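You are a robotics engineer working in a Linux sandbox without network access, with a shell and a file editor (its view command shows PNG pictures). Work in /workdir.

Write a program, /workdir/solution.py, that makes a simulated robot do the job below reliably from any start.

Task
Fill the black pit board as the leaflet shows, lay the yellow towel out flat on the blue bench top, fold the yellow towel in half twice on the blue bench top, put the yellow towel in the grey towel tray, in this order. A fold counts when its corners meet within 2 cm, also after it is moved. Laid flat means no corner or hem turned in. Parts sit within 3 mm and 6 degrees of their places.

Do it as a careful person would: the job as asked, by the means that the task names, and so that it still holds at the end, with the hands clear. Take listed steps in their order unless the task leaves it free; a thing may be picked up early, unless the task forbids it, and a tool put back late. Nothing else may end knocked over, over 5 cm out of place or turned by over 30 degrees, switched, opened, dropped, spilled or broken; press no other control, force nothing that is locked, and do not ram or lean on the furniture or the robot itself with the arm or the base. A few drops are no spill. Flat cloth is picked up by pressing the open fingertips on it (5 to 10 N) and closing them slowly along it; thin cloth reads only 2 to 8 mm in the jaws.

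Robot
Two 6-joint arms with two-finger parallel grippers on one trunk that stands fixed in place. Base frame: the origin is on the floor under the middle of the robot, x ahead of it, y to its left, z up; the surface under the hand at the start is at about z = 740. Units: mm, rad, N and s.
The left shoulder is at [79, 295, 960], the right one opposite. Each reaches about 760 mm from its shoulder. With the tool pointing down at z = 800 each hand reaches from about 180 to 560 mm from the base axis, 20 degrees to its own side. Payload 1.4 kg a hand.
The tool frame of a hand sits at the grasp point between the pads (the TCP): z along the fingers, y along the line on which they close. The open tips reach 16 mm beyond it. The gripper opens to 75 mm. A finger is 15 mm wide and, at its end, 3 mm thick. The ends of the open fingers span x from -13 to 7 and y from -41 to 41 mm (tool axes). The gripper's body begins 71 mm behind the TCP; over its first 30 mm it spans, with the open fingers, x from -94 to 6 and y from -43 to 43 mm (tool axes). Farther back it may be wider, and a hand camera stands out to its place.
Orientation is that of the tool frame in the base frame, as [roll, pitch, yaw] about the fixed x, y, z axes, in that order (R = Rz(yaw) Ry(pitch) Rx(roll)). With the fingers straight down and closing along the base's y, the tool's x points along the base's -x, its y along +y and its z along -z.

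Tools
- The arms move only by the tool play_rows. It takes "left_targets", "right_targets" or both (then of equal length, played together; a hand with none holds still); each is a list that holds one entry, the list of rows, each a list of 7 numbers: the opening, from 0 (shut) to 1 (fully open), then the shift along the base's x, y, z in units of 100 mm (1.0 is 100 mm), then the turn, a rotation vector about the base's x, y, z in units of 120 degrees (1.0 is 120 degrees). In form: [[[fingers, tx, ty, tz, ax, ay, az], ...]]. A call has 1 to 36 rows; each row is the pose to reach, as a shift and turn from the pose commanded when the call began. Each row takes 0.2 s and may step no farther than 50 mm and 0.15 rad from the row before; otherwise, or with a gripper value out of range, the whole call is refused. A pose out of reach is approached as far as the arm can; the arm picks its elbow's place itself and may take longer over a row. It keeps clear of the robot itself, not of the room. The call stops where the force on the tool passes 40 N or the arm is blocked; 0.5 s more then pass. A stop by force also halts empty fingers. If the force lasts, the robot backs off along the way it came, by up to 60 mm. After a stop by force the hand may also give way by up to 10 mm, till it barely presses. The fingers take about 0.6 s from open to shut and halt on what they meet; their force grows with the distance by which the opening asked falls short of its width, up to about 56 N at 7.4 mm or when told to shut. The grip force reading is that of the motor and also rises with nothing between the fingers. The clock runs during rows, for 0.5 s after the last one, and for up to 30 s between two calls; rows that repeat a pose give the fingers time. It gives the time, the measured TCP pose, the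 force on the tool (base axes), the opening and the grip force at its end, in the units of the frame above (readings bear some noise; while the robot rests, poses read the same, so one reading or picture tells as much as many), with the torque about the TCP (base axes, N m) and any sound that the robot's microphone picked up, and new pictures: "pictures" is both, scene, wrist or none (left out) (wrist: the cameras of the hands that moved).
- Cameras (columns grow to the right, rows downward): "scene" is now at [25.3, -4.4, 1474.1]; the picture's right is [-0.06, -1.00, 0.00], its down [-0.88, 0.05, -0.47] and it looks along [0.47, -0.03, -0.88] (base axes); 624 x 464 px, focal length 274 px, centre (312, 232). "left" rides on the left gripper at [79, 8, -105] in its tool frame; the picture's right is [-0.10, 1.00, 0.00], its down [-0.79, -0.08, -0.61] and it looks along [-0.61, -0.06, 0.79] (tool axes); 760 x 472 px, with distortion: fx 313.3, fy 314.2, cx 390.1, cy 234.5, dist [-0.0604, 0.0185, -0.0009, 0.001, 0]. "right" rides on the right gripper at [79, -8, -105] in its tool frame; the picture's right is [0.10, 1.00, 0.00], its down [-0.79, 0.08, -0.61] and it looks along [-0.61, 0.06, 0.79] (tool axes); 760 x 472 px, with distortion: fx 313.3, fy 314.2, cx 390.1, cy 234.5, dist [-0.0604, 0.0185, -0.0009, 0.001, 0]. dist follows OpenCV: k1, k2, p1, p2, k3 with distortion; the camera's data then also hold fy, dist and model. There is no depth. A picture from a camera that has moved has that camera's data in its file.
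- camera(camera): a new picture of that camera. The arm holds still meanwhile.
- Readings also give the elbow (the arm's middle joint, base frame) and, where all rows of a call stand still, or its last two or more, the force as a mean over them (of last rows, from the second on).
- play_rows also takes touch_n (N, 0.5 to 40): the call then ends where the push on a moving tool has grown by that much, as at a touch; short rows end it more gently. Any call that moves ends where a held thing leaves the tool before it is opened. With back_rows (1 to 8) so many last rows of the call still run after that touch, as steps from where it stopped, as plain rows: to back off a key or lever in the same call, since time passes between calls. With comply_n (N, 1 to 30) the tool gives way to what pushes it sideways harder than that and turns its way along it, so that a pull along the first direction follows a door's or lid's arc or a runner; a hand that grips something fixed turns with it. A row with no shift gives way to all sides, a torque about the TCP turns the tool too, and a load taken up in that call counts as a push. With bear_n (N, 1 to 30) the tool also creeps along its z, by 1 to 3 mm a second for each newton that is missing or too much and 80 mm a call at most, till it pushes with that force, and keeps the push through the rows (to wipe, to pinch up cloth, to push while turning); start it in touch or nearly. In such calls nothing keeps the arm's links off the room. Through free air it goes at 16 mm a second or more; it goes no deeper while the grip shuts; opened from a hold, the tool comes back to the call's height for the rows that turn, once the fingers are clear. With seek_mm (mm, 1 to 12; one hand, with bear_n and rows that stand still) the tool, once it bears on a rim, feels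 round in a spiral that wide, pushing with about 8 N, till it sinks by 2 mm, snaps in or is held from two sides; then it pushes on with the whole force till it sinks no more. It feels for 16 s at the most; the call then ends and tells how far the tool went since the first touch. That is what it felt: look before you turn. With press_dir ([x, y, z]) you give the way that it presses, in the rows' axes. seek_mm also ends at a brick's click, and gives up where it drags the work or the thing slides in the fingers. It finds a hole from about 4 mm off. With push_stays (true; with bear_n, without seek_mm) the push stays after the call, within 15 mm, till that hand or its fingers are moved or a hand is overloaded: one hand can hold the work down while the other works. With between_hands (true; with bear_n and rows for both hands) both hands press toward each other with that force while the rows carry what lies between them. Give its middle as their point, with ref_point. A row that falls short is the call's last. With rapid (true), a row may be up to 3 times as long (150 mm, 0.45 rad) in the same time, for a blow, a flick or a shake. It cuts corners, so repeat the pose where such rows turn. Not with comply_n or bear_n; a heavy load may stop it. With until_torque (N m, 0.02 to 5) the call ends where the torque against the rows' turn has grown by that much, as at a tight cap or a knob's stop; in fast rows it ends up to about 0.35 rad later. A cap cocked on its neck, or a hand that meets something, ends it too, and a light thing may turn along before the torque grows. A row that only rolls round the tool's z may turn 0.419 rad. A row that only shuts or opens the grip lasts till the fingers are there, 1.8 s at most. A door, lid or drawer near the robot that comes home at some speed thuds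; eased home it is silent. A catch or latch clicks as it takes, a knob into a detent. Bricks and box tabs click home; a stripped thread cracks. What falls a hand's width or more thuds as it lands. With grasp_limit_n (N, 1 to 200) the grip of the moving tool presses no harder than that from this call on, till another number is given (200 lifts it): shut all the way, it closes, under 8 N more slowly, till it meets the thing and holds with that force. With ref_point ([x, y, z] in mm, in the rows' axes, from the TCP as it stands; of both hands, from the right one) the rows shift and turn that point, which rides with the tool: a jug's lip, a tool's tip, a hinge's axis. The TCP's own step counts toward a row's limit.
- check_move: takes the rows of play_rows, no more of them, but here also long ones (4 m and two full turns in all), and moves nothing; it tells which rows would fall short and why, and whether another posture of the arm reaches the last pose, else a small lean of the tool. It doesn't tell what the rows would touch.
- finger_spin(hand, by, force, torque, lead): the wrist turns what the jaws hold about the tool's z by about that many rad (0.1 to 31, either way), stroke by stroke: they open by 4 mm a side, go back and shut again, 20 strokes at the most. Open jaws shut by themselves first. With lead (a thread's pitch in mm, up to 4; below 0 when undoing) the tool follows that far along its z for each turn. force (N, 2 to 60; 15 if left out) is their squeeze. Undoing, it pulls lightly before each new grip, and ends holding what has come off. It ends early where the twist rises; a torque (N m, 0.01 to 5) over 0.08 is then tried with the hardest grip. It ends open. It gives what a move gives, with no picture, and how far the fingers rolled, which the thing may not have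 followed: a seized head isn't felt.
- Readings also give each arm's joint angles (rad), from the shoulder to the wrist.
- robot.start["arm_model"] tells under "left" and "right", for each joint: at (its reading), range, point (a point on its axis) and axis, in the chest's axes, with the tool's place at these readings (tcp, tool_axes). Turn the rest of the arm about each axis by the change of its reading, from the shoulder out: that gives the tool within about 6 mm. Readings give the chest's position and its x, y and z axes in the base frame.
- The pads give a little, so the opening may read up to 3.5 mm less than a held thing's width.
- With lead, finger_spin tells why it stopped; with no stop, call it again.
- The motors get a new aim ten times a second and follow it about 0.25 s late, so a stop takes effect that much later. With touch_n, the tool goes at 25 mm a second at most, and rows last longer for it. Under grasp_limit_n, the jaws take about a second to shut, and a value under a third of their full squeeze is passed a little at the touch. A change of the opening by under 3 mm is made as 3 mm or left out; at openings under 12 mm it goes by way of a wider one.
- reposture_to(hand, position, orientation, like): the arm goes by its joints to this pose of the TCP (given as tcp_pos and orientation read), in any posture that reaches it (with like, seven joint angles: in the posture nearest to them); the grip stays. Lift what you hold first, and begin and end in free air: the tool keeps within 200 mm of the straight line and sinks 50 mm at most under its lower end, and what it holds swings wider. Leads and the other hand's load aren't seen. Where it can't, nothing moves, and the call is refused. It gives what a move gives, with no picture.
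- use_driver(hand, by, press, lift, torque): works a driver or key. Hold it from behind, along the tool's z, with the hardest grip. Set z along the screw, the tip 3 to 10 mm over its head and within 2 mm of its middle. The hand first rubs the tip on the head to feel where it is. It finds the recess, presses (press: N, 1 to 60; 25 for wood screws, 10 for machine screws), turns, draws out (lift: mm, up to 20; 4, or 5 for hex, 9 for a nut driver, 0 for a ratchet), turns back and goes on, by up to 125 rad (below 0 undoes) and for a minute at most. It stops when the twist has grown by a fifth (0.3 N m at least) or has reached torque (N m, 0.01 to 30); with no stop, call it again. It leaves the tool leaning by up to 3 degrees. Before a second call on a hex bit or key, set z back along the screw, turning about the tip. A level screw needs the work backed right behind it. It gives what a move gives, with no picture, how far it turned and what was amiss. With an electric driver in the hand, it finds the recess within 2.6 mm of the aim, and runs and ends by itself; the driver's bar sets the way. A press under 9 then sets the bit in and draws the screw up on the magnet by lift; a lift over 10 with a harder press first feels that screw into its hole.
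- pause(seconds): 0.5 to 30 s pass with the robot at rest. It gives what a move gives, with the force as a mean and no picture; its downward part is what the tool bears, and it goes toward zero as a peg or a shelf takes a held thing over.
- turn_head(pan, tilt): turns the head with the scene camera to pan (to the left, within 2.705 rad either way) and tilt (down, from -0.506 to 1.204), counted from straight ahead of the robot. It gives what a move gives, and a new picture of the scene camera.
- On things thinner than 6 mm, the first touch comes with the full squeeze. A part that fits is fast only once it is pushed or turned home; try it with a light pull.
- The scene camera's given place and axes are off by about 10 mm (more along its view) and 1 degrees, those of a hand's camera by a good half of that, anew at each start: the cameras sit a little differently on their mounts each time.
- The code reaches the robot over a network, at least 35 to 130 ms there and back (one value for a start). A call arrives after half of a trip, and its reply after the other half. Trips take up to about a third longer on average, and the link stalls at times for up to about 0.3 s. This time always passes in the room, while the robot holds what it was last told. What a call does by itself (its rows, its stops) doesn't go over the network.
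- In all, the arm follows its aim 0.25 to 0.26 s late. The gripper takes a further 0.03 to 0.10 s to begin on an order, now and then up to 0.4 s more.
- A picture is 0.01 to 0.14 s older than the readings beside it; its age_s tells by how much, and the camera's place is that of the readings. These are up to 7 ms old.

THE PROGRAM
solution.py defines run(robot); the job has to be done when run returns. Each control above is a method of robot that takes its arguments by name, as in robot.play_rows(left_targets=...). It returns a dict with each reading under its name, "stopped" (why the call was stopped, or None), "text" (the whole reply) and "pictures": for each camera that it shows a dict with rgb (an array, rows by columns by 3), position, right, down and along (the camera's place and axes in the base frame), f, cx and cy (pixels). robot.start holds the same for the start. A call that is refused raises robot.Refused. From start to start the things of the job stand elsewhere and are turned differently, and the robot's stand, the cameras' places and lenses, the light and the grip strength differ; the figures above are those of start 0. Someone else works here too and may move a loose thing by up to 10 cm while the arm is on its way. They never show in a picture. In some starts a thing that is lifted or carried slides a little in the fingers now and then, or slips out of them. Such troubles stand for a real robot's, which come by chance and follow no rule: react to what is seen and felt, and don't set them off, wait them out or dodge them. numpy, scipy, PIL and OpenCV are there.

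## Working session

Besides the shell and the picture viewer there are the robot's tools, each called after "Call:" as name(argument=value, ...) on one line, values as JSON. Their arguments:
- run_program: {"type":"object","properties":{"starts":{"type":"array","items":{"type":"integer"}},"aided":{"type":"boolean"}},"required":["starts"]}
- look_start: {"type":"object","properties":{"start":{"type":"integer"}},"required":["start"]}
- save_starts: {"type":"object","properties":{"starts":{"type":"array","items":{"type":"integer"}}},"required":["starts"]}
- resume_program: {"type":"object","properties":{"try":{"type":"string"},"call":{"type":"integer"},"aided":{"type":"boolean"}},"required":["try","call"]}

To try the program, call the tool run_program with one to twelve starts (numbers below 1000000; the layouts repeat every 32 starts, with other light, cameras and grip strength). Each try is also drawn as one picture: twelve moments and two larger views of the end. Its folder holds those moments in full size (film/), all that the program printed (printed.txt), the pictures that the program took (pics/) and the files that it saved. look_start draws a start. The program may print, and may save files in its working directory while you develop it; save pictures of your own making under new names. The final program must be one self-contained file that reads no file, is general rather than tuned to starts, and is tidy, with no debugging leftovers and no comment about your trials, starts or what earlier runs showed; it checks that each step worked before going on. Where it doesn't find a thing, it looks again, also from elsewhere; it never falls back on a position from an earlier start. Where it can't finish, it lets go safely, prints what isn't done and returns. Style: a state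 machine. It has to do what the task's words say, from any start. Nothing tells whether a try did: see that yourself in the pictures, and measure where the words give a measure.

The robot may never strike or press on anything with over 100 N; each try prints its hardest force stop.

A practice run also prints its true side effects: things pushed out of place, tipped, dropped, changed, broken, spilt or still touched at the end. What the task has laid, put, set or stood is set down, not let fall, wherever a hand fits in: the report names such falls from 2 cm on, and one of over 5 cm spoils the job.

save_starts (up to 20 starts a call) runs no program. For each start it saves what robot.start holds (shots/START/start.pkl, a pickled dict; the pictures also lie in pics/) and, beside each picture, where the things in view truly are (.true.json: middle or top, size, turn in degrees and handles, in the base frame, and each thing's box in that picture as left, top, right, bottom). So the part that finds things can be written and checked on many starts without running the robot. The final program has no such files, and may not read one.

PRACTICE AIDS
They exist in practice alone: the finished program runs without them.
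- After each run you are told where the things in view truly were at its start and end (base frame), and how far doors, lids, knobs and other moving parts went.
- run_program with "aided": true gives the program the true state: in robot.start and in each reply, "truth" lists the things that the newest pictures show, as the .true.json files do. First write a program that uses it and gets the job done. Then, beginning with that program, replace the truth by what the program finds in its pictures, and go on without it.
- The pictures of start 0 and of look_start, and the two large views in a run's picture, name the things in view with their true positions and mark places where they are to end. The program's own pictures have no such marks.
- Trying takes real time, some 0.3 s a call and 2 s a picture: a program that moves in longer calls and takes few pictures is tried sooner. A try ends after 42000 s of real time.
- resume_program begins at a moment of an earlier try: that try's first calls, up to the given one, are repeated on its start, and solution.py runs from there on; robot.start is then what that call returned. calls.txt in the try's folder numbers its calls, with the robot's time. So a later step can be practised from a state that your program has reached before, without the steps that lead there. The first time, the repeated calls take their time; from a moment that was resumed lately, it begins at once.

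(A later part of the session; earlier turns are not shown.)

```bash
cd /workdir; cat src/50_arms.py src/60_moving.py
```

```text
# ---------------------------------------------------------------- the arms and their motion

FULL_OPENING = 75.0
JOINT_WEIGHTS = np.array([3.0, 3.0, 2.5, 1.5, 1.0, 0.8])


def finger_points():
    """Points on the left finger's skin, with its pad at y = 0."""
    points = []
    for z in (16, 10, 3, -5, -14, -24, -35, -46, -58, -70):
        edge, thin = (np.interp(-z, (-16, 2.4, 27, 55), v) for v in ((-5.5, -21, -43, -58), (2, 4.2, 10, 20)))
        thick = np.interp(-z, (-16, 12, 48), (3, 7, 22))
        shares = np.linspace(0, 1, 2 + int((8 - edge) / 14))
        points += [[edge + s * (8 - edge), thin + s * (thick - thin), z, 0] for s in shares]
        points += [[edge, 0, z, 0], [8, 0, z, 0]]
    return np.array(points, float)


FINGER_BALLS = finger_points()
HAND_BALLS = np.array(
    [[x, y, -87, 21] for x in (-78, -44, -10) for y in (-27, 0, 27)]
    + [[-44, 0, -125, 47], [-44, 0, -166, 50], [40, 0, -118, 28], [85, 0, -113, 35]],
    float,
)


def hand_balls(width):
    finger = FINGER_BALLS + [0, width / 2, 0, 0]
    return np.vstack([finger, finger * [1, -1, 1, 1], HAND_BALLS])


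def placed(T, balls):
    """Balls, given as rows of x, y, z and radius, moved by T."""
    return np.c_[apply(T, balls[:, :3]), balls[:, 3]]


def gap(balls, things, most=80.0):
    """The least distance between some balls and (solids, pose) pairs."""
    for solids, T in things:
        local = (balls[:, :3] - T[:3, 3]) @ T[:3, :3]
        low, high = (local - balls[:, 3:]).min(0), (local + balls[:, 3:]).max(0)
        for solid in solids:
            if np.maximum(low - solid.high, solid.low - high).max() < most:
                outside = (local @ solid.planes[:, :3].T + solid.planes[:, 3]).max(1)
                most = min(most, (outside - balls[:, 3]).min())
    return most


def gap_between(balls, others):
    return (cdist(balls[:, :3], others[:, :3]) - balls[:, 3:] - others[:, 3]).min()


def between(A, B, share):
    turn = rotm(share * rotvec(B[:3, :3] @ A[:3, :3].T))
    return pose(A[:3, 3] + share * (B[:3, 3] - A[:3, 3]), turn @ A[:3, :3])


def strides(A, B):
    """How many rows at full speed lie between two poses."""
    d = offset(A, B)
    return max(norm(d[:3]) / 45, norm(d[3:]) / 0.135)


def line(A, B, steps=8):
    return [between(A, B, share) for share in np.linspace(0, 1, steps + 1)[1:]]


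class Arm:
    """What an arm reads and was told, how its true pose differs from that, and what it holds."""

    def __init__(self, hand, reply):
        self.hand = hand
        self.offsets, self.sag = np.zeros(6), np.full(3, rad(0.3))
        self.mount = CAMERA_MOUNT[hand]
        self.opening, self.held, self.hold = FULL_OPENING, None, None
        self.note(reply)
        self.aim = self.read

    def note(self, reply):
        turn = Rotation.from_euler("xyz", reply[self.hand + "_orientation"]).as_matrix()
        self.read = pose(reply[self.hand + "_tcp_pos"], turn)
        self.angles = angles_for(self.hand, self.read)
        self.width = reply[self.hand + "_gripper_width"]
        self.force = np.array(reply[self.hand + "_ft_force"])

    def slack(self, angles):
        """How far the true joint angles lie from the ones that are read."""
        return self.offsets + np.r_[0, self.sag * weight_torques(angles), 0, 0]

    def true(self, read):
        angles = angles_for(self.hand, read)
        return frames(self.hand, angles + self.slack(angles))[-1]

    def reading_at(self, T):
        angles = angles_for(self.hand, T)
        return frames(self.hand, angles - self.slack(angles - self.slack(angles)))[-1]

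    @property
    def T(self):
        return self.true(self.read)

    def leeway(self, T):
        """How far the joints are from their limits at a true pose (rad)."""
        angles = angles_for(self.hand, T)
        angles = angles - self.slack(angles)
        return min((angles - LOWEST).min(), (HIGHEST - angles).min())

    def distance(self, T):
        """How far the joints have to turn to get to a pose."""
        return norm((angles_for(self.hand, T) - self.angles) * JOINT_WEIGHTS)

    def balls(self, T, width=None, loaded=True):
        """Balls that cover the arm, and what it holds, at a true pose."""
        parts = [hand_balls(max(self.width, self.opening) if width is None else width)]
        if loaded and self.held is not None:
            parts.append(placed(self.hold, self.held.balls))
        base, elbow, wrist = (F[:3, 3] for F in frames(self.hand, angles_for(self.hand, T))[:3])
        links = [[*(elbow + s * (wrist - elbow)), 55] for s in (0, 0.25, 0.5, 0.75, 1)] + [[*(base + elbow) / 2, 55]]
        return np.vstack([placed(T, np.vstack(parts)), links])


class Rig:
    """Plays paths of true tool poses on the robot and takes its pictures."""

    def __init__(self, robot):
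        self.robot = robot
        self.arms = {hand: Arm(hand, robot.start) for hand in SIDE}
        self.head_error = np.eye(4)

    def call(self, control, **arguments):
        try:
            reply = getattr(self.robot, control)(**arguments)
        except self.robot.Refused as refusal:
            raise Trouble(f"the robot refused a move: {refusal}")
        for arm in self.arms.values():
            if arm.hand + "_tcp_pos" in reply:
                arm.note(reply)
        return reply

    def play(self, paths, speed=1.0, rest=0, trust=0.0, **options):
        """Follow paths of equal length in step; tells why the robot stopped short, if it did.

        With trust 1 the rows count from where the arms were read, which takes out their lag.
        """
        nodes = {}
        if any(arm.leeway(T) < -0.15 or angles_for(arm.hand, T)[2] < 0.1 for arm in paths for T in paths[arm]):
            raise Trouble("a pose is out of reach")
        for arm, path in paths.items():
            arm.aim = between(arm.aim, arm.read, trust)
            nodes[arm] = [arm.aim] + [arm.reading_at(T) for T in path]
        lengths = np.max([[strides(A, B) for A, B in zip(n, n[1:])] for n in nodes.values()], axis=0)
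        run = np.r_[0, np.cumsum(lengths + 1e-6)]
        count = max(1, math.ceil(run[-1] / speed - 0.01))
        marks = np.linspace(0, 1, count + 1)[1:]
        if count > 2:
            marks = np.cumsum(np.r_[0.5, np.ones(count - 1), 0.5]) / count
        places = np.interp(np.r_[marks, np.ones(rest)] * run[-1], run, np.arange(len(run)))
        rows = {arm: [pose_along(n, place) for place in places] for arm, n in nodes.items()}
        for first in range(0, len(places), 36):
            stopped = self.send({arm: r[first : first + 36] for arm, r in rows.items()}, **options)
            if stopped:
                return stopped
        return None

    def send(self, rows, openings=None, **options):
        for arm, poses in rows.items():
            widths = openings[arm] if openings else [arm.opening] * len(poses)
            options[arm.hand + "_targets"] = [[as_row(arm.aim, T, w) for T, w in zip(poses, widths)]]
        stopped = self.call("play_rows", pictures="none", **options)["stopped"]
        for arm, poses in rows.items():
            arm.aim = arm.read if stopped else poses[-1]
        return stopped

    def straight(self, goals, speed=1.0, **options):
        return self.play({arm: line(arm.true(arm.aim), T) for arm, T in goals.items()}, speed, **options)

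    def settle(self, goals, within=1.0, tries=3, speed=0.5):
        """Go straight to nearby poses and correct the lag of the soft joints."""
        for _ in range(tries):
            if all(norm(offset(arm.T, T) * [1, 1, 1, 60, 60, 60]) < within for arm, T in goals.items()):
                return
            if self.play({arm: line(arm.T, T) for arm, T in goals.items()}, speed, trust=1.0):
                raise Trouble("the arm met something")

    def grip(self, openings, rows=1, **options):
        """Set the jaws, in so many even steps."""
        steps = {arm: np.linspace(arm.opening, width, rows + 1)[1:] for arm, width in openings.items()}
        for arm, width in openings.items():
            arm.opening = width
        return self.send({arm: [arm.aim] * rows for arm in openings}, steps, **options)

    def press(self, arms, force, rows, **options):
        """Creep down till the hands bear with a force; the aims are unknown until they lift again."""
        return self.send({arm: [arm.aim] * rows for arm in arms}, bear_n=force, press_dir=[0, 0, -1], **options)

    def lift(self, arms, height):
        """Raise hands that press on something, and take the aims from where they come to rest."""
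        stopped = self.play({arm: [shifted(arm.true(arm.aim), UP * height)] for arm in arms}, 0.4)
        for arm in arms:
            arm.aim = arm.read
        return stopped

    def hand_view(self, arm):
        picture = self.call("camera", camera=arm.hand)["pictures"][arm.hand]
        return View(picture, arm.T @ arm.mount, gripper(arm.T, arm.width))

    def head_view(self):
        picture = self.call("camera", camera="scene")["pictures"]["scene"]
        axes = Rotation.from_matrix(np.array([picture["right"], picture["down"], picture["along"]]).T).as_matrix()
        return View(picture, pose(picture["position"], axes) @ self.head_error)


def pose_along(nodes, place):
    k = min(int(place), len(nodes) - 2)
    return between(nodes[k], nodes[k + 1], place - k)


def as_row(start, T, width):
    turn = rotvec(T[:3, :3] @ start[:3, :3].T) / rad(120)
    return [float(v) for v in (min(1, max(0, width / FULL_OPENING)), *(T[:3, 3] - start[:3, 3]) / 100, *turn)]


def sweep(hand, A, B, steps=None):
    """The poses on the way from A to B when all joints turn evenly."""
    a, b = angles_for(hand, A), angles_for(hand, B)
    steps = steps or max(2, math.ceil(abs(b - a) @ [16, 16, 12, 7, 5, 4]))
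    return [frames(hand, a + share * (b - a))[-1] for share in np.linspace(0, 1, steps + 1)[1:]]


def parked(hand):
    """A pose in which the arm hides nothing of the bench from the head."""
    return tool([280, 300 * SIDE[hand], 1300], 0, rad(90))
# ---------------------------------------------------------------- getting about without touching

SIGHT_LINE = unit([-0.33, 0.0, 0.94])


def strain(arm, T):
    """How awkward a pose is for the arm; infinite where it cannot be held."""
    leeway, elbow = arm.leeway(T), angles_for(arm.hand, T)[2]
    return math.inf if leeway < 0.04 or elbow < 0.6 else max(0, 0.3 - leeway) * 5 + max(0, 1.1 - elbow) * 4


def crowding(clearance, least=3.0):
    return math.inf if clearance < least else max(0, 12 - clearance) / 4


def least_costly(choices, surcharge):
    """The best of some (cost, ...) choices, or None; the surcharge is only reckoned for those that can win."""
    best = (math.inf,)
    for choice in sorted(choices, key=lambda choice: choice[0]):
        if choice[0] >= best[0]:
            break
        best = min(best, (choice[0] + surcharge(choice), *choice[1:]), key=lambda choice: choice[0])
    return best if best[0] < math.inf else None


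def aside(hand):
    """Where an arm waits while the other works."""
    return tool([330, 290 if hand == "left" else -380, 1040], 0, rad(30))


class Mover:
    """Chooses poses and ways for the arms that keep clear of the scene and of each other."""

    def __init__(self, rig, scene):
        self.rig, self.scene, self.arms = rig, scene, rig.arms

    def other(self, arm):
        return self.arms[OTHER[arm.hand]]

    def room(self, arm, *but, other=True):
        """A function that gives the arm's clearance at a pose; with low, the fingers may be down at the bench."""
        things = self.scene.obstacles(arm.held, self.other(arm).held, *but)
        mate = self.other(arm).balls(self.other(arm).T) if other else None

        def clearance(T, width=None, low=False, loaded=True):
            balls = arm.balls(T, width, loaded)
            heights = (balls[:, 2] - balls[:, 3])[balls[:, 3] > (15 if low else -1)] - BENCH
            most = min(75.0, heights.min())
            return gap(balls, things, min(most, gap_between(balls, mate)) if other else most)

        return clearance

    def way(self, arm, goal, margin, but=()):
        """The shortest clear way through a few raised poses."""
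        clearance, start = self.room(arm, *but), arm.true(arm.aim)
        ends = [(T, clearance(T)) for T in (start, goal)]
        vias = [shifted(T, [-0.2 * rise, 0, rise]) for T in (start, goal) for rise in (30, 70, 130, 210)]
        halfway = sweep(arm.hand, start, goal, 2)[0]
        vias += [shifted(halfway, [dx, 0, rise]) for dx in (-70, 0, 70) for rise in (40, 110, 200)]
        vias += [aside(arm.hand), tool([380, 180 * SIDE[arm.hand], 1000], 0, rad(20))]
        poses = [start, goal] + [T for T in vias if arm.leeway(T) > 0.02]
        angles = [angles_for(arm.hand, T) * JOINT_WEIGHTS for T in poses]
        lengths = cdist(angles, angles) + 0.05

        def is_clear(T):
            needed = min([margin] + [left - 1 + 0.2 * norm(offset(E, T) * [1, 1, 1, 100, 100, 100]) for E, left in ends])
            return clearance(T) > needed

        legs = {}
        while True:
            before = shortest_path(lengths, indices=0, return_predecessors=True)[1]
            if before[1] < 0:
                raise Trouble("there is no clear way for the arm")
            route = [1]
            while route[0] != 0:
                route.insert(0, before[route[0]])
            for leg in zip(route, route[1:]):
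                if leg not in legs:
                    legs[leg] = sweep(arm.hand, poses[leg[0]], poses[leg[1]])
                    if not all(is_clear(T) for T in legs[leg]):
                        lengths[leg] = 0
                        break
            else:
                return [T for leg in zip(route, route[1:]) for T in legs[leg]]

    def travel(self, arm, goal, margin=25, but=(), rest=1):
        other = self.other(arm)
        if not other.held and gap_between(arm.balls(goal), other.balls(other.T)) < 60:
            self.step_aside(other)
        if self.rig.play({arm: self.way(arm, goal, margin, but)}, 0.75 if arm.held else 1.0, rest, trust=0.5):
            raise Trouble("the arm was stopped on its way")

    def step_aside(self, arm):
        if norm(arm.T[:3, 3] - aside(arm.hand)[:3, 3]) > 40:
            if self.rig.play({arm: self.way(arm, aside(arm.hand), 25)}, trust=0.5):
                raise Trouble("the arm was stopped on its way")

    def park(self):
        """Raise both arms out of the head's sight."""
        ways = {arm: self.way(arm, parked(hand), 25) for hand, arm in self.arms.items()}
        count = max(len(way) for way in ways.values())
        ways = {arm: [pose_along([arm.T] + way, s) for s in np.linspace(0, len(way), count + 1)[1:]] for arm, way in ways.items()}
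        if self.rig.play(ways, trust=0.5):
            raise Trouble("the arms were stopped on their way up")

    def viewpoints(self, arm, target, distances, leans=(-20, 0, 15, 30, 45), margin=30):
        """Poses from which the hand's camera sees a point, the handiest first."""
        clearance, choices = self.room(arm, other=False), []
        for k, distance in enumerate(distances):
            for lean, heading in itertools.product(leans, range(-160, 161, 20)):
                T = tool(target, rad(heading), rad(lean))
                T = shifted(T, -T[:3, :3] @ (arm.mount[:3, 3] + distance * SIGHT_LINE))
                angles = angles_for(arm.hand, T)
                if angles[2] > 0.85 and arm.leeway(T) > 0.08:
                    choices.append((arm.distance(T) + abs(lean - 15) / 30 + abs(angles[5]) + k, T))
        for _, T in sorted(choices, key=lambda choice: choice[0]):
            eye = apply(T, arm.mount[:3, 3])
            blocked = first_hit(self.scene.things(), eye, unit(target - eye)[None])[0][0] < norm(target - eye) - 60
            if not blocked and clearance(T) > margin:
                yield T

    def look_at(self, arm, target, distances, **options):
        """A picture of a point from the hand's camera, or None where the arm cannot get a view."""
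        for T in self.viewpoints(arm, target, distances, **options):
            self.travel(arm, T)
            return self.rig.hand_view(arm)
        return None

    def refit_board(self, view, spread=(6, 6, 5, 1.2, 1.2, 1.2), reach=30):
        """The board's outline in a hand's picture, starting from where it was last seen."""
        board, view = self.scene.board, view.among(self.scene.things(self.scene.board, *self.scene.seated()))
        solids = board.solids + [moved(s, part.seat) for part in self.scene.seated() for s in part.solids]
        guesses = [board.T]
        if reach:
            tries = [board.T @ pose([0, 0, z], rz(rad(a))) for a, z in ((0, 0), (-4, 0), (4, 0), (0, 14), (0, -14))]
            guesses = [T for _, T in slide(view, solids, tries, reach, BENCH_BLUE)[:1]]
        fits = [Fit([view], solids, T, spread, board.T, (10, 6, 4, 3, 2), BENCH_BLUE) for T in guesses]
        return fits[0] if fits and fits[0].share > 0.6 and fits[0].count > 50 else None


# ---------------------------------------------------------------- calibration


def find_mount(rig, arm):
    """Where the hand's camera really sits, from the outline of the fingers in its picture."""
    view = rig.hand_view(arm)
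    view.T, view.things = CAMERA_MOUNT[arm.hand], []
    solids = [moved(s, pose([0, side * arm.width / 2, 0])) for side in (1, -1) for s in FINGERS[side]] + PALM
    guesses = [pose(-view.T[:3, 2] * d) for d in range(-30, 36, 5)]
    guess = pose(slide(view, solids, guesses, 50, ANY_BACKDROP)[0][1][:3, 3])
    fit = Fit([view], solids, guess, [8, 8, 10, 0.3, 0.3, 0.3], pose(), (12, 8, 5, 3, 2), ANY_BACKDROP)
    if fit.share < 0.6:
        raise Trouble("the fingers are unclear in the hand's picture")
    arm.mount = inv(fit.T) @ view.T


def board_sightings(mover, arm, count=6):
    """See the board from poses that differ widely; (reading, board in the tool frame, weights) for each."""
    board = mover.scene.board
    poses = list(mover.viewpoints(arm, board.middle(), (290, 350, 420, 500, 580), (0, 15, 30, 45), margin=70))
    angles = np.array([angles_for(arm.hand, T) for T in poses]) * [1.5, 1.5, 1, 1, 1, 0.5]
    nearness = np.array([np.clip(1.5 - norm(T[:3, 3] - board.middle()) / 500, 0.2, 1) for T in poses])
    chosen = [0]
    while len(chosen) < min(count + 3, len(poses)):
        chosen.append((cdist(angles, angles[chosen]).min(1) * nearness).argmax())
    planned, spare, sightings = chosen[:count], chosen[count:], []
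    while planned:
        k = min(planned, key=lambda k: arm.distance(poses[k]))
        planned.remove(k)
        mover.travel(arm, poses[k], margin=60, rest=2)
        fit = mover.refit_board(mover.rig.hand_view(arm), (40, 40, 40, 6, 6, 6), 90)
        if fit and fit.count > 100:
            weights = np.linalg.cholesky(inv(fit.cov / 4 + np.diag([0.3] * 3 + [0.001] * 3) ** 2)).T
            sightings.append((arm.read, inv(arm.T) @ fit.T, weights))
        elif spare:
            planned.append(spare.pop(0))
    if len(sightings) < 3:
        raise Trouble("the board was not seen well enough to calibrate the arm")
    return sightings


def calibrate(sightings, board):
    """Find each arm's joint offsets and sag, and the board's place, that make all sightings agree."""
    place, turn = board.spot()

    def residuals(x):
        T = board.at(place[:2] + 15 * x[:2], turn + rad(1.5) * x[2])
        misses = [x]
        for (arm, seen), own in zip(sightings.items(), x[3:].reshape(-1, 12)):
            arm.offsets, arm.sag = rad(2.5) * own[:6], rad(0.3) + rad(0.12) * own[6:9]
            twist = pose(R=rotm(rad(0.25) * own[9:]))
            for read, relative, weights in seen:
                miss = weights @ offset(arm.true(read) @ twist @ relative, T)
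                misses.append(miss / (1 + miss @ miss / 60) ** 0.25)
        board.T = T
        return np.concatenate(misses)

    x = least_squares(residuals, np.zeros(3 + 12 * len(sightings)), max_nfev=25).x
    misses = residuals(x)
    for arm, own in zip(sightings, x[3:].reshape(-1, 12)):
        arm.mount = pose(R=rotm(rad(0.25) * own[9:])) @ arm.mount
    return misses[len(x) :]
```

```bash
cd /workdir; cat src/70_parts.py; cat dev/common.py dev/hook.py dev/fake.py dev/build.sh
```

```text
# ---------------------------------------------------------------- handling the parts

PAD = np.array([-1.5, 0.0, 9.5])
PLAY = 12.0
SQUEEZE = 45
LEANS = range(-20, 41, 10)


def holding(point, heading, lean, floor=-math.inf):
    """The tool pose with the pads at a point, or as near over it as the fingertips stay above a floor."""
    T = tool(point, heading, lean) @ pose(-PAD)
    lowest = apply(T, [[-5.5, 0, 16], [6.5, 0, 16.4]])[:, 2].min()
    return shifted(T, UP * max(0.0, floor - lowest))


def grasps(part, T, style):
    """Tool poses for taking a part that rests at T; the style is a lean and, for a pen, which end is ahead."""
    (lean, end), turn = style, part.spot(T)[1]
    if isinstance(part, Pen):
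        point = apply(T, [0, 0, part.grips[0]])
        return [holding(point, turn + end * math.pi, rad(lean), point[2] - part.width / 2 + 1.5)]
    headings = turn + np.radians(np.arange(90, 450, 60 if part.period < rad(90) else 20))
    return [holding(T[:3, 3], heading, rad(lean), T[2, 3] + part.flange + 2) for heading in headings]


def resting_hold(part, style):
    """A part's pose in the hand that has taken it off the bench."""
    T = part.at([0, 0], 0)
    return inv(grasps(part, T, style)[0]) @ T


def upright_hold(part, lean, side=1):
    """A part's pose in the hand that seats it. A pen is gripped across its clip's direction."""
    if isinstance(part, Pen):
        return inv(holding([0, 0, part.grips[1]], side * rad(90), rad(lean)))
    return resting_hold(part, (lean, 0))


def hands_apart(part, giving, taking):
    """The gap between two hands that hold one part so."""
    return gap_between(*(placed(inv(hold), hand_balls(part.width + 2 * PLAY)) for hold in (giving, taking)))


class Handler:
    """Takes the parts off the bench and seats them on the board."""

    def __init__(self, mover):
        self.mover, self.rig, self.scene, self.arms = mover, mover.rig, mover.scene, mover.arms

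    def cheapest(self, arm, choices, clearance, width, rise):
        """The best of some (cost, tool pose, ...) choices that the arm can come down to from `rise` above."""

        def tightness(choice):
            return crowding(min(clearance(shifted(choice[1], UP * z), width, True, False) for z in (0, rise / 2, rise)))

        choices = [(c[0] + max(strain(arm, c[1]), strain(arm, shifted(c[1], UP * rise))), *c[1:]) for c in choices]
        return least_costly(choices, tightness)

    def seating(self, arm, part, hold):
        """The best (cost, tool pose, the part's pose on the board) for a part that is held so, or None."""
        board, choices = self.scene.board, []
        taken = [other.seat[:3, 3] for other in self.scene.seated()]
        for seat, turn in itertools.product(part.seats, range(0, 360, 15)):
            if all(norm(seat - other) > 10 for other in taken):
                place = pose(seat, rz(rad(turn)))
                unlike = isinstance(part, Ring) and abs(wrap(rad(turn), part.period)) > 0.01
                far_first = 8 - norm(apply(board.T, seat) - shoulder(arm.hand)) / 100
                choices.append((0.8 * unlike + far_first, board.T @ place @ inv(hold), place))
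        return self.cheapest(arm, choices, self.mover.room(arm, part, other=False), part.width + 9, part.depth + 22)

    def seating_leans(self, part):
        """The arm that is to seat a part, and what each lean of its hand costs there."""
        for arm in self.by_nearness(self.scene.board.middle()):
            seatings = {lean: self.seating(arm, part, upright_hold(part, lean)) for lean in LEANS}
            costs = {lean: best[0] + abs(lean - 15) / 20 for lean, best in seatings.items() if best}
            if costs:
                return arm, costs
        raise Trouble(f"the place of the {part.name} is out of reach")

    def by_nearness(self, point):
        return sorted(self.arms.values(), key=lambda arm: norm(point - shoulder(arm.hand)))

    def best_grasp(self, arm, part, styles, T=None):
        """The best (cost, tool pose) for taking a part, given what each style costs later, or None."""
        choices = [
            (cost + arm.distance(G) / 6, G)
            for style, cost in styles.items()
            for G in grasps(part, part.T if T is None else T, style)
        ]
        for but in ((part,), (part, self.scene.heap)):
            best = self.cheapest(arm, choices, self.mover.room(arm, *but, other=False), part.width + PLAY, 40)
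            if best:
                return best
        return None

    def recognise(self, view, part):
        """Update a resting part's pose from a hand's picture; tells whether it was seen."""
        fit = resting_fit(view.among(self.scene.things(part)), part, part.T)
        if fit.share < 0.75 or fit.count < 30:
            other = self.scene.find(view, part, part.spot()[0], least=0.5)
            fit = other if other and other.share > fit.share else fit
        if fit.share < 0.5 or fit.count < 25:
            return False
        part.T = fit.T
        return True

    def inspect(self, part, first):
        """Get a close look at a resting part, with a certain arm if that can."""
        for arm, distances in itertools.product((first, self.mover.other(first)), ((230, 280, 340), (400, 330, 460))):
            view = self.mover.look_at(arm, part.middle(), distances)
            if view and self.recognise(view, part):
                return
        part.T = None
        raise Trouble(f"the {part.name} is not where it was seen")

    def fetch(self, part):
        """Get a part into the hand that is to seat it; gives that arm."""
        seater, leans = self.seating_leans(part)
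        picker, styles = seater, {(lean, 0): cost for lean, cost in leans.items()}
        if isinstance(part, Pen):
            picker, styles = self.mover.other(seater), {}
            for style in itertools.product(LEANS, (0, 1)):
                gaps = {lean: hands_apart(part, resting_hold(part, style), upright_hold(part, lean)) for lean in leans}
                styles[style] = abs(style[0] - 15) / 20 + min(leans[lean] + crowding(gaps[lean]) for lean in leans)
        self.inspect(part, picker)
        if not self.best_grasp(picker, part, styles):
            self.bring_nearer(part, picker, styles)
        self.pick(picker, part, styles)
        if picker is not seater:
            self.hand_over(picker, seater, leans)
        return seater

    def bring_nearer(self, part, picker, styles):
        """Move a part to where it can be taken in one of the styles."""
        anyhow = {(lean, end): abs(lean - 15) / 20 for lean in range(-40, 51, 10) for end in (0, 1)}
        for arm in self.by_nearness(part.middle()):
            if self.best_grasp(arm, part, anyhow):
                self.pick(arm, part, anyhow)
                self.put_aside(arm, lambda T: self.best_grasp(picker, part, styles, T))
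                return self.inspect(part, picker)
        raise Trouble(f"the {part.name} cannot be taken where it lies")

    def pick(self, arm, part, styles):
        """Take a part off the bench in one of the styles."""
        arm.opening = part.width + PLAY + 8
        for _ in range(4):
            best = self.best_grasp(arm, part, styles)
            if not best:
                raise Trouble(f"the {part.name} cannot be taken where it lies")
            above = shifted(best[1], UP * 40)
            if norm(offset(arm.T, above) * [1, 1, 0.5, 40, 40, 40]) < 9:
                break
            self.mover.travel(arm, above, margin=20)
            if not self.recognise(self.rig.hand_view(arm), part):
                self.inspect(part, arm)
        else:
            raise Trouble(f"the {part.name} does not keep still")
        grasp, arm.opening = best[1], part.width + PLAY
        self.rig.settle({arm: shifted(grasp, UP * 22)}, tries=1)
        self.rig.settle({arm: shifted(grasp, UP * 6)}, tries=1, speed=0.3)
        self.rig.settle({arm: grasp}, within=1.5, tries=2, speed=0.2)
        self.take(arm, part)
        self.rig.straight({arm: shifted(arm.T, UP * 25)}, 0.3)
        self.check_hold(arm)

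    def take(self, arm, part):
        """Shut the jaws on a part, which they set square between them."""
        self.rig.grip({arm: 0}, grasp_limit_n=SQUEEZE)
        hold = inv(arm.T) @ part.T
        axis = hold[:3, 2]
        hold = pose(hold[:3, 3], rotm(np.cross(axis, unit(axis * [1, 0, 1]))) @ hold[:3, :3])
        gripped = apply(hold, [0, 0, (PAD - hold[:3, 3]) @ hold[:3, 2]])
        arm.held, arm.hold = part, shifted(hold, [0, -gripped[1], 0])
        self.check_hold(arm)

    def check_hold(self, arm):
        part = arm.held
        part.T = arm.T @ arm.hold
        if not part.width - 5 < arm.width < part.width + 6.5:
            arm.held, part.T = None, part.at(*part.spot())
            raise Trouble(f"the {part.name} is not in the jaws")

    def refit_hold(self, arm, view):
        """Measure how the part sits in the jaws."""
        part, fits = arm.held, []
        view, pad = view.among(self.scene.things(part)), arm.T @ pose(PAD)
        solids = [moved(solid, pose(-PAD) @ arm.hold) for solid in part.solids]
        for shift, tip in ((0, 0), (5, 0), (0, 8), (0, -8)):
            T = pad @ pose([0, 0, shift], ry(rad(tip)))
            fits.append(Fit([view], solids, T, [3, 0.5, 3, 1, 5, 1], pad, (14, 8, 5, 3, 2), BENCH_BLUE))
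            if fits[-1].share > 0.8:
                break
        best = max(fits, key=lambda fit: fit.count)
        if best.share > 0.5 and best.count > 25:
            arm.hold = inv(arm.T) @ best.T @ pose(-PAD) @ arm.hold
        self.check_hold(arm)

    def meeting(self, giver, taker, leans):
        """The best (cost, giver's pose, taker's pose, taker's hold) for passing a pen on, low over the bench."""
        part, choices = giver.held, []
        holds = [(cost, upright_hold(part, lean, side)) for lean, cost in leans.items() for side in (1, -1)]
        holds = [(cost + crowding(hands_apart(part, giver.hold, hold), 1.0), hold) for cost, hold in holds]
        turns = Rotation.random(1500, random_state=0).as_matrix()
        turns = turns[turns[:, 2, 2] < 0.2]
        places = itertools.cycle(itertools.product((300, 370), (-120, -40, 40), (830, 870, 930, 1000)))
        for R, place in zip(turns, places):
            G = pose(place, R)
            own = strain(giver, G) + (place[2] - 830) / 60 + giver.distance(G) / 8
            for cost, hold in sorted(holds, key=lambda entry: entry[0])[:4] if own < 10 else ():
                T = G @ giver.hold @ inv(hold)
                backs = strain(taker, T @ pose([0, 0, -60])) + strain(giver, G @ pose([0, 0, -50]))
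                choices.append((own + cost + max(strain(taker, T), backs), G, T, hold))
        rooms = {arm: self.mover.room(arm, other=False) for arm in (giver, taker)}

        def tightness(choice):
            G, T, wide = choice[1], choice[2], part.width + 2 * PLAY
            around = [rooms[a](P @ pose([0, 0, z]), wide) for a, P in ((giver, G), (taker, T)) for z in (0, -60)]
            arms = gap_between(giver.balls(G, wide, False), taker.balls(T, wide))
            return crowding(min(around) - 12) + crowding(arms, 1.0)

        return least_costly(choices, tightness)

    def hand_over(self, giver, taker, leans):
        """Pass a pen to the other hand, which takes it from its upper end."""
        part = giver.held
        self.refit_hold(giver, self.rig.hand_view(giver))
        best = self.meeting(giver, taker, leans)
        if not best:
            raise Trouble(f"the hands cannot meet to pass the {part.name}")
        hold, taker.opening = best[3], part.width + 2 * PLAY
        self.mover.travel(giver, best[1], margin=20)
        self.refit_hold(giver, self.rig.hand_view(giver))
        self.mover.travel(taker, part.T @ inv(hold) @ pose([0, 0, -60]), margin=20)
        for back in (25, 0):
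            self.check_hold(giver)
            view = self.rig.hand_view(taker).among(self.scene.things(part) + gripper(giver.T, giver.width))
            guess = slide(view, part.solids, [part.T], 30, BENCH_BLUE)[:1] or [(0, part.T)]
            fit = Fit([view], part.solids, guess[0][1], [4, 4, 4, 1.5, 1.5, 1.5], part.T, behind=BENCH_BLUE)
            part.T = fit.T if fit.share > 0.5 and fit.count > 25 else part.T
            self.rig.settle({taker: part.T @ inv(hold) @ pose([0, 0, -back])}, 1.5, 1 if back else 2, 0.3)
        self.take(taker, part)
        self.rig.grip({giver: part.width + 2 * PLAY}, grasp_limit_n=200)
        giver.held = None
        self.rig.straight({giver: giver.T @ pose([0, 0, -50])}, 0.5)
        self.refit_hold(taker, self.rig.hand_view(taker))
        self.mover.step_aside(giver)

    def lower(self, arm, goal):
        """Let the held part down in steps, as the soft joints lag; gives how far above the goal it stays."""
        for _ in range(8):
            height = arm.T[2, 3] - goal[2, 3]
            if height < 1.5 or arm.force[2] > 5:
                break
            self.rig.settle({arm: shifted(goal, UP * max(height - 14, -1.5))}, tries=1, speed=0.2)
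        return arm.T[2, 3] - goal[2, 3]

    def let_go(self, arm, rise):
        part, arm.held = arm.held, None
        self.rig.grip({arm: part.width + 9}, grasp_limit_n=200)
        self.rig.straight({arm: shifted(arm.T, UP * rise)}, 0.5)

    def put_aside(self, arm, suits=lambda T: True):
        """Set the part in the jaws down on a free spot of the bench."""
        part, choices = arm.held, []
        low, high = self.scene.bounds()
        for x, y, turn in itertools.product(range(250, 480, 45), range(-280, 281, 70), range(0, 360, 30)):
            if x > low[0] + part.radius + 15 and low[1] + 100 < y < high[1] - 100:
                T = part.at([x, y], rad(turn))
                if isinstance(part, Pen):
                    T = T @ pose(R=rz(bearing(arm.hold[2, :2])))
                choices.append((abs(x - 340) / 100 + abs(y) / 150, T @ inv(arm.hold), T))
        clearance, things = self.mover.room(arm, other=False), self.scene.obstacles(part)

        def tightness(choice):
            room = min(clearance(choice[1], part.width + 9, True, False), gap(placed(choice[2], part.balls), things) - 25)
            return crowding(room) if room < 3 or suits(choice[2]) else math.inf

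        choices = [(c + max(strain(arm, G), strain(arm, shifted(G, UP * 40))), G, T) for c, G, T in choices]
        best = least_costly(choices, tightness)
        if not best:
            raise Trouble(f"there is no free spot for the {part.name}")
        self.mover.travel(arm, shifted(best[1], UP * 25), margin=20)
        self.lower(arm, best[1])
        part.T = part.at(*part.spot(best[2]))
        self.let_go(arm, 50)

    def sight_seat(self, arm):
        """Look at the board and at the part in the jaws, in one picture."""
        view, part = self.rig.hand_view(arm), arm.held
        self.check_hold(arm)
        fit = self.mover.refit_board(view, reach=0) or self.mover.refit_board(view, reach=50)
        if not fit:
            raise Trouble("the board is not where it was seen")
        self.scene.board.T = fit.T
        self.refit_hold(arm, view)

    def seat(self, arm):
        """Set the part in the jaws on its peg or into its tube, and let go."""
        part, board = arm.held, self.scene.board
        best = self.seating(arm, part, arm.hold)
        if not best:
            raise Trouble(f"the {part.name} cannot be seated as it is held")
        place = best[2]

        def at(height):
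            return board.T @ shifted(place, UP * height) @ inv(arm.hold)

        self.mover.travel(arm, at(part.depth + 22), margin=18)
        for attempt in range(3):
            for height in (12, 7, 5, 4):
                self.sight_seat(arm)
                miss = (inv(board.T @ place) @ part.T)[:3, 3] - UP * part.depth
                if norm(miss[:2]) < 1.0 and miss[2] < 13:
                    break
                self.rig.settle({arm: at(part.depth + height)}, tries=1, speed=0.3)
            if self.lower(arm, at(0)) > 6 and attempt:
                self.rig.press([arm], 6, 2, seek_mm=5)
            self.check_hold(arm)
            if arm.T[2, 3] - at(0)[2, 3] < 6:
                part.seat = place
                return self.let_go(arm, part.clear)
            self.rig.lift([arm], 25)
            self.rig.settle({arm: at(part.depth + 18)}, tries=1)
        raise Trouble(f"the {part.name} did not go home")
def truth_of(name,near):
    c=[t for k,v in _TRUTH.items() if k.endswith(name) for t in v[-6:] if 'centre' in t][::-1]
    return min(c,key=lambda t:round(norm(np.array(t['centre'][:2])-near[:2])/20),default=None)
def survey(mover):
    rig,S=mover.rig,mover.scene
    rig.head_error=np.eye(4);v=rig.head_view();T0=v.T;T=S.find_bench(v)
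    if S.board.T is not None:
        v.T=T;seen=S.find(v,S.board);(p,a),(q,b)=S.board.spot(),S.board.spot(seen.T)
        T=shifted(T,p-q);S.bench.T=shifted(S.bench.T,p-q)
    v.T=T;rig.head_error=inv(T0)@T
    if S.board.T is None: S.board.T=S.find(v,S.board).T
    S.find_leaflet(v);S.find_heap(v);S.tray.T=S.find(v,S.tray,least=.3).T;S.glimpse(v,[p for p in S.parts if p.seat is None]);return v
def setup(robot):
    rig=Rig(robot);S=Scene();mover=Mover(rig,S);L,R=rig.arms['left'],rig.arms['right']
    rig.play({a:sweep(h,a.T,parked(h),20) for h,a in rig.arms.items()})
    rig.call('turn_head',pan=0.0,tilt=1.05)
    for a in (L,R): find_mount(rig,a)
    survey(mover);say('survey',S.board.spot());seen={}
    for a in (R,L):
        seen[a]=board_sightings(mover,a);mover.travel(a,parked(a.hand),rest=0)
    m=calibrate(seen,S.board).reshape(-1,6);say('cal',norm(m,axis=1),S.board.spot(),truth_of('pit board',S.board.spot()[0]))
    for a in (L,R): say(a.hand,np.degrees(a.offsets),np.degrees(a.sag)*10)
    survey(mover)
    return mover
import pickle, time, traceback, os
np.set_printoptions(precision=1, suppress=True, linewidth=200)
_t0=time.time();_LOG=[];_NOW=[0.0];_TRUTH={};_LAST=[None]
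def say(*a):
    with open('log.txt','a') as f: print('%4.0f %5.1f #%d'%(time.time()-_t0,_NOW[0],len(_LOG)),*a,file=f)
_call=Rig.call
def _logged(self,control,**k):
    r=_call(self,control,**k);_NOW[0]=r.get('time',_NOW[0])
    for t in r.get('truth',[]): _TRUTH.setdefault(t['name'],[]).append(t)
    _LOG.append(1);_LAST[0]=r
    with open('log.pkl','ab') as f: pickle.dump((control,k,r,{h:dict(T=a.T,aim=a.aim,mount=a.mount,width=a.width,hold=a.hold) for h,a in self.arms.items()}),f)
    if r.get('stopped'): say('  stop:',r['stopped'])
    if 'leant' in r.get('text',''): say('  LEANT:',[l for l in r['text'].split('\n') if 'leant' in l])
    return r
Rig.call=_logged
"""offline planning world from the truth of a layout"""
import re
exec(open('/workdir/dev/lib.py').read())
def layout(s):
    T={}
    for f in sorted(glob.glob(f'/workdir/shots/{s}/pics/*.true.json')):
        for t in json.load(open(f))['things']: T[(t['name'],tuple(np.round(np.array(t.get('centre',[0]))/30)))]=t
    for run in glob.glob(f'/workdir/runs/007_start{s}'):
        for c,k,r,st in load(os.path.basename(run)):
            for t in r.get('truth',[]): T[(t['name'],tuple(np.round(np.array(t.get('centre',[0]))/30)))]=t
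    return list(T.values())
class FakeRobot:
    Refused=ValueError
    def __init__(s,n): s.start=pickle.load(open(f'/workdir/shots/{n}/start.pkl','rb'))
def put(arm,T): arm.read=arm.aim=arm.reading_at(T);arm.angles=angles_for(arm.hand,arm.read)
def world(n):
    rig=Rig(FakeRobot(n));S=Scene();M=Mover(rig,S);names={'socket':'wheel nut socket','valve tool':'green valve tool','paint marker':'orange paint marker','pressure tester':'tyre pressure tester'}
    S.bench.T=pose([570,0,740]);L=layout(n);S.truth={t['name']:t for t in L}
    for t in L:
        nm=t['name']
        if nm=='blue bench top': S.bench.T=pose(t['top'])
        if nm=='black pit board': S.board.T=S.board.at(t['centre'],rad(t['yaw']))
        if nm=='grey towel tray': S.tray.T=S.tray.at(t['centre'],rad(t['yaw']))
        if nm=='leaflet': S.leaflet.T=S.leaflet.at(t['centre'],rad(t['yaw']+90))
        if nm=='yellow towel':
            c=np.array(t['corners']+t['own_corners']);m=at_height(c.mean(0),740);foot=(c-m)*[1,1,0]
            S.heap=Thing('towel',[Solid(np.vstack([foot,.5*foot+[0,0,65]]))]);S.heap.T=pose(m)
        for p in S.parts:
            if names.get(p.name,p.name)==nm and p.T is None and not any(q.T is not None and norm(q.middle()-t['centre'])<20 for q in S.parts):
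                p.T=p.at(t['centre'],rad(t['yaw']+(90 if isinstance(p,Pen) else 0)));break
    if S.leaflet.T is None:
        far=apply(S.board.T,[[i*118,j*74,0] for i in(-1,1) for j in(-1,1)])[:,0].max();S.leaflet.T=S.leaflet.at([far+130,S.board.T[1,3]],0)
    for h,a in rig.arms.items(): put(a,aside(h))
    return M
#!/bin/bash
# build.sh [dev files...] : concatenates src (+ dev additions) into solution.py
cd /workdir
python - "$@" <<'P'
import glob,sys
parts=[open(f).read().strip('\n') for f in sorted(glob.glob('src/[0-9]*.py'))+sys.argv[1:]]
open('solution.py','w').write('\n\n\n'.join(parts)+'\n')
compile(open('solution.py').read(),'solution.py','exec')
P
```

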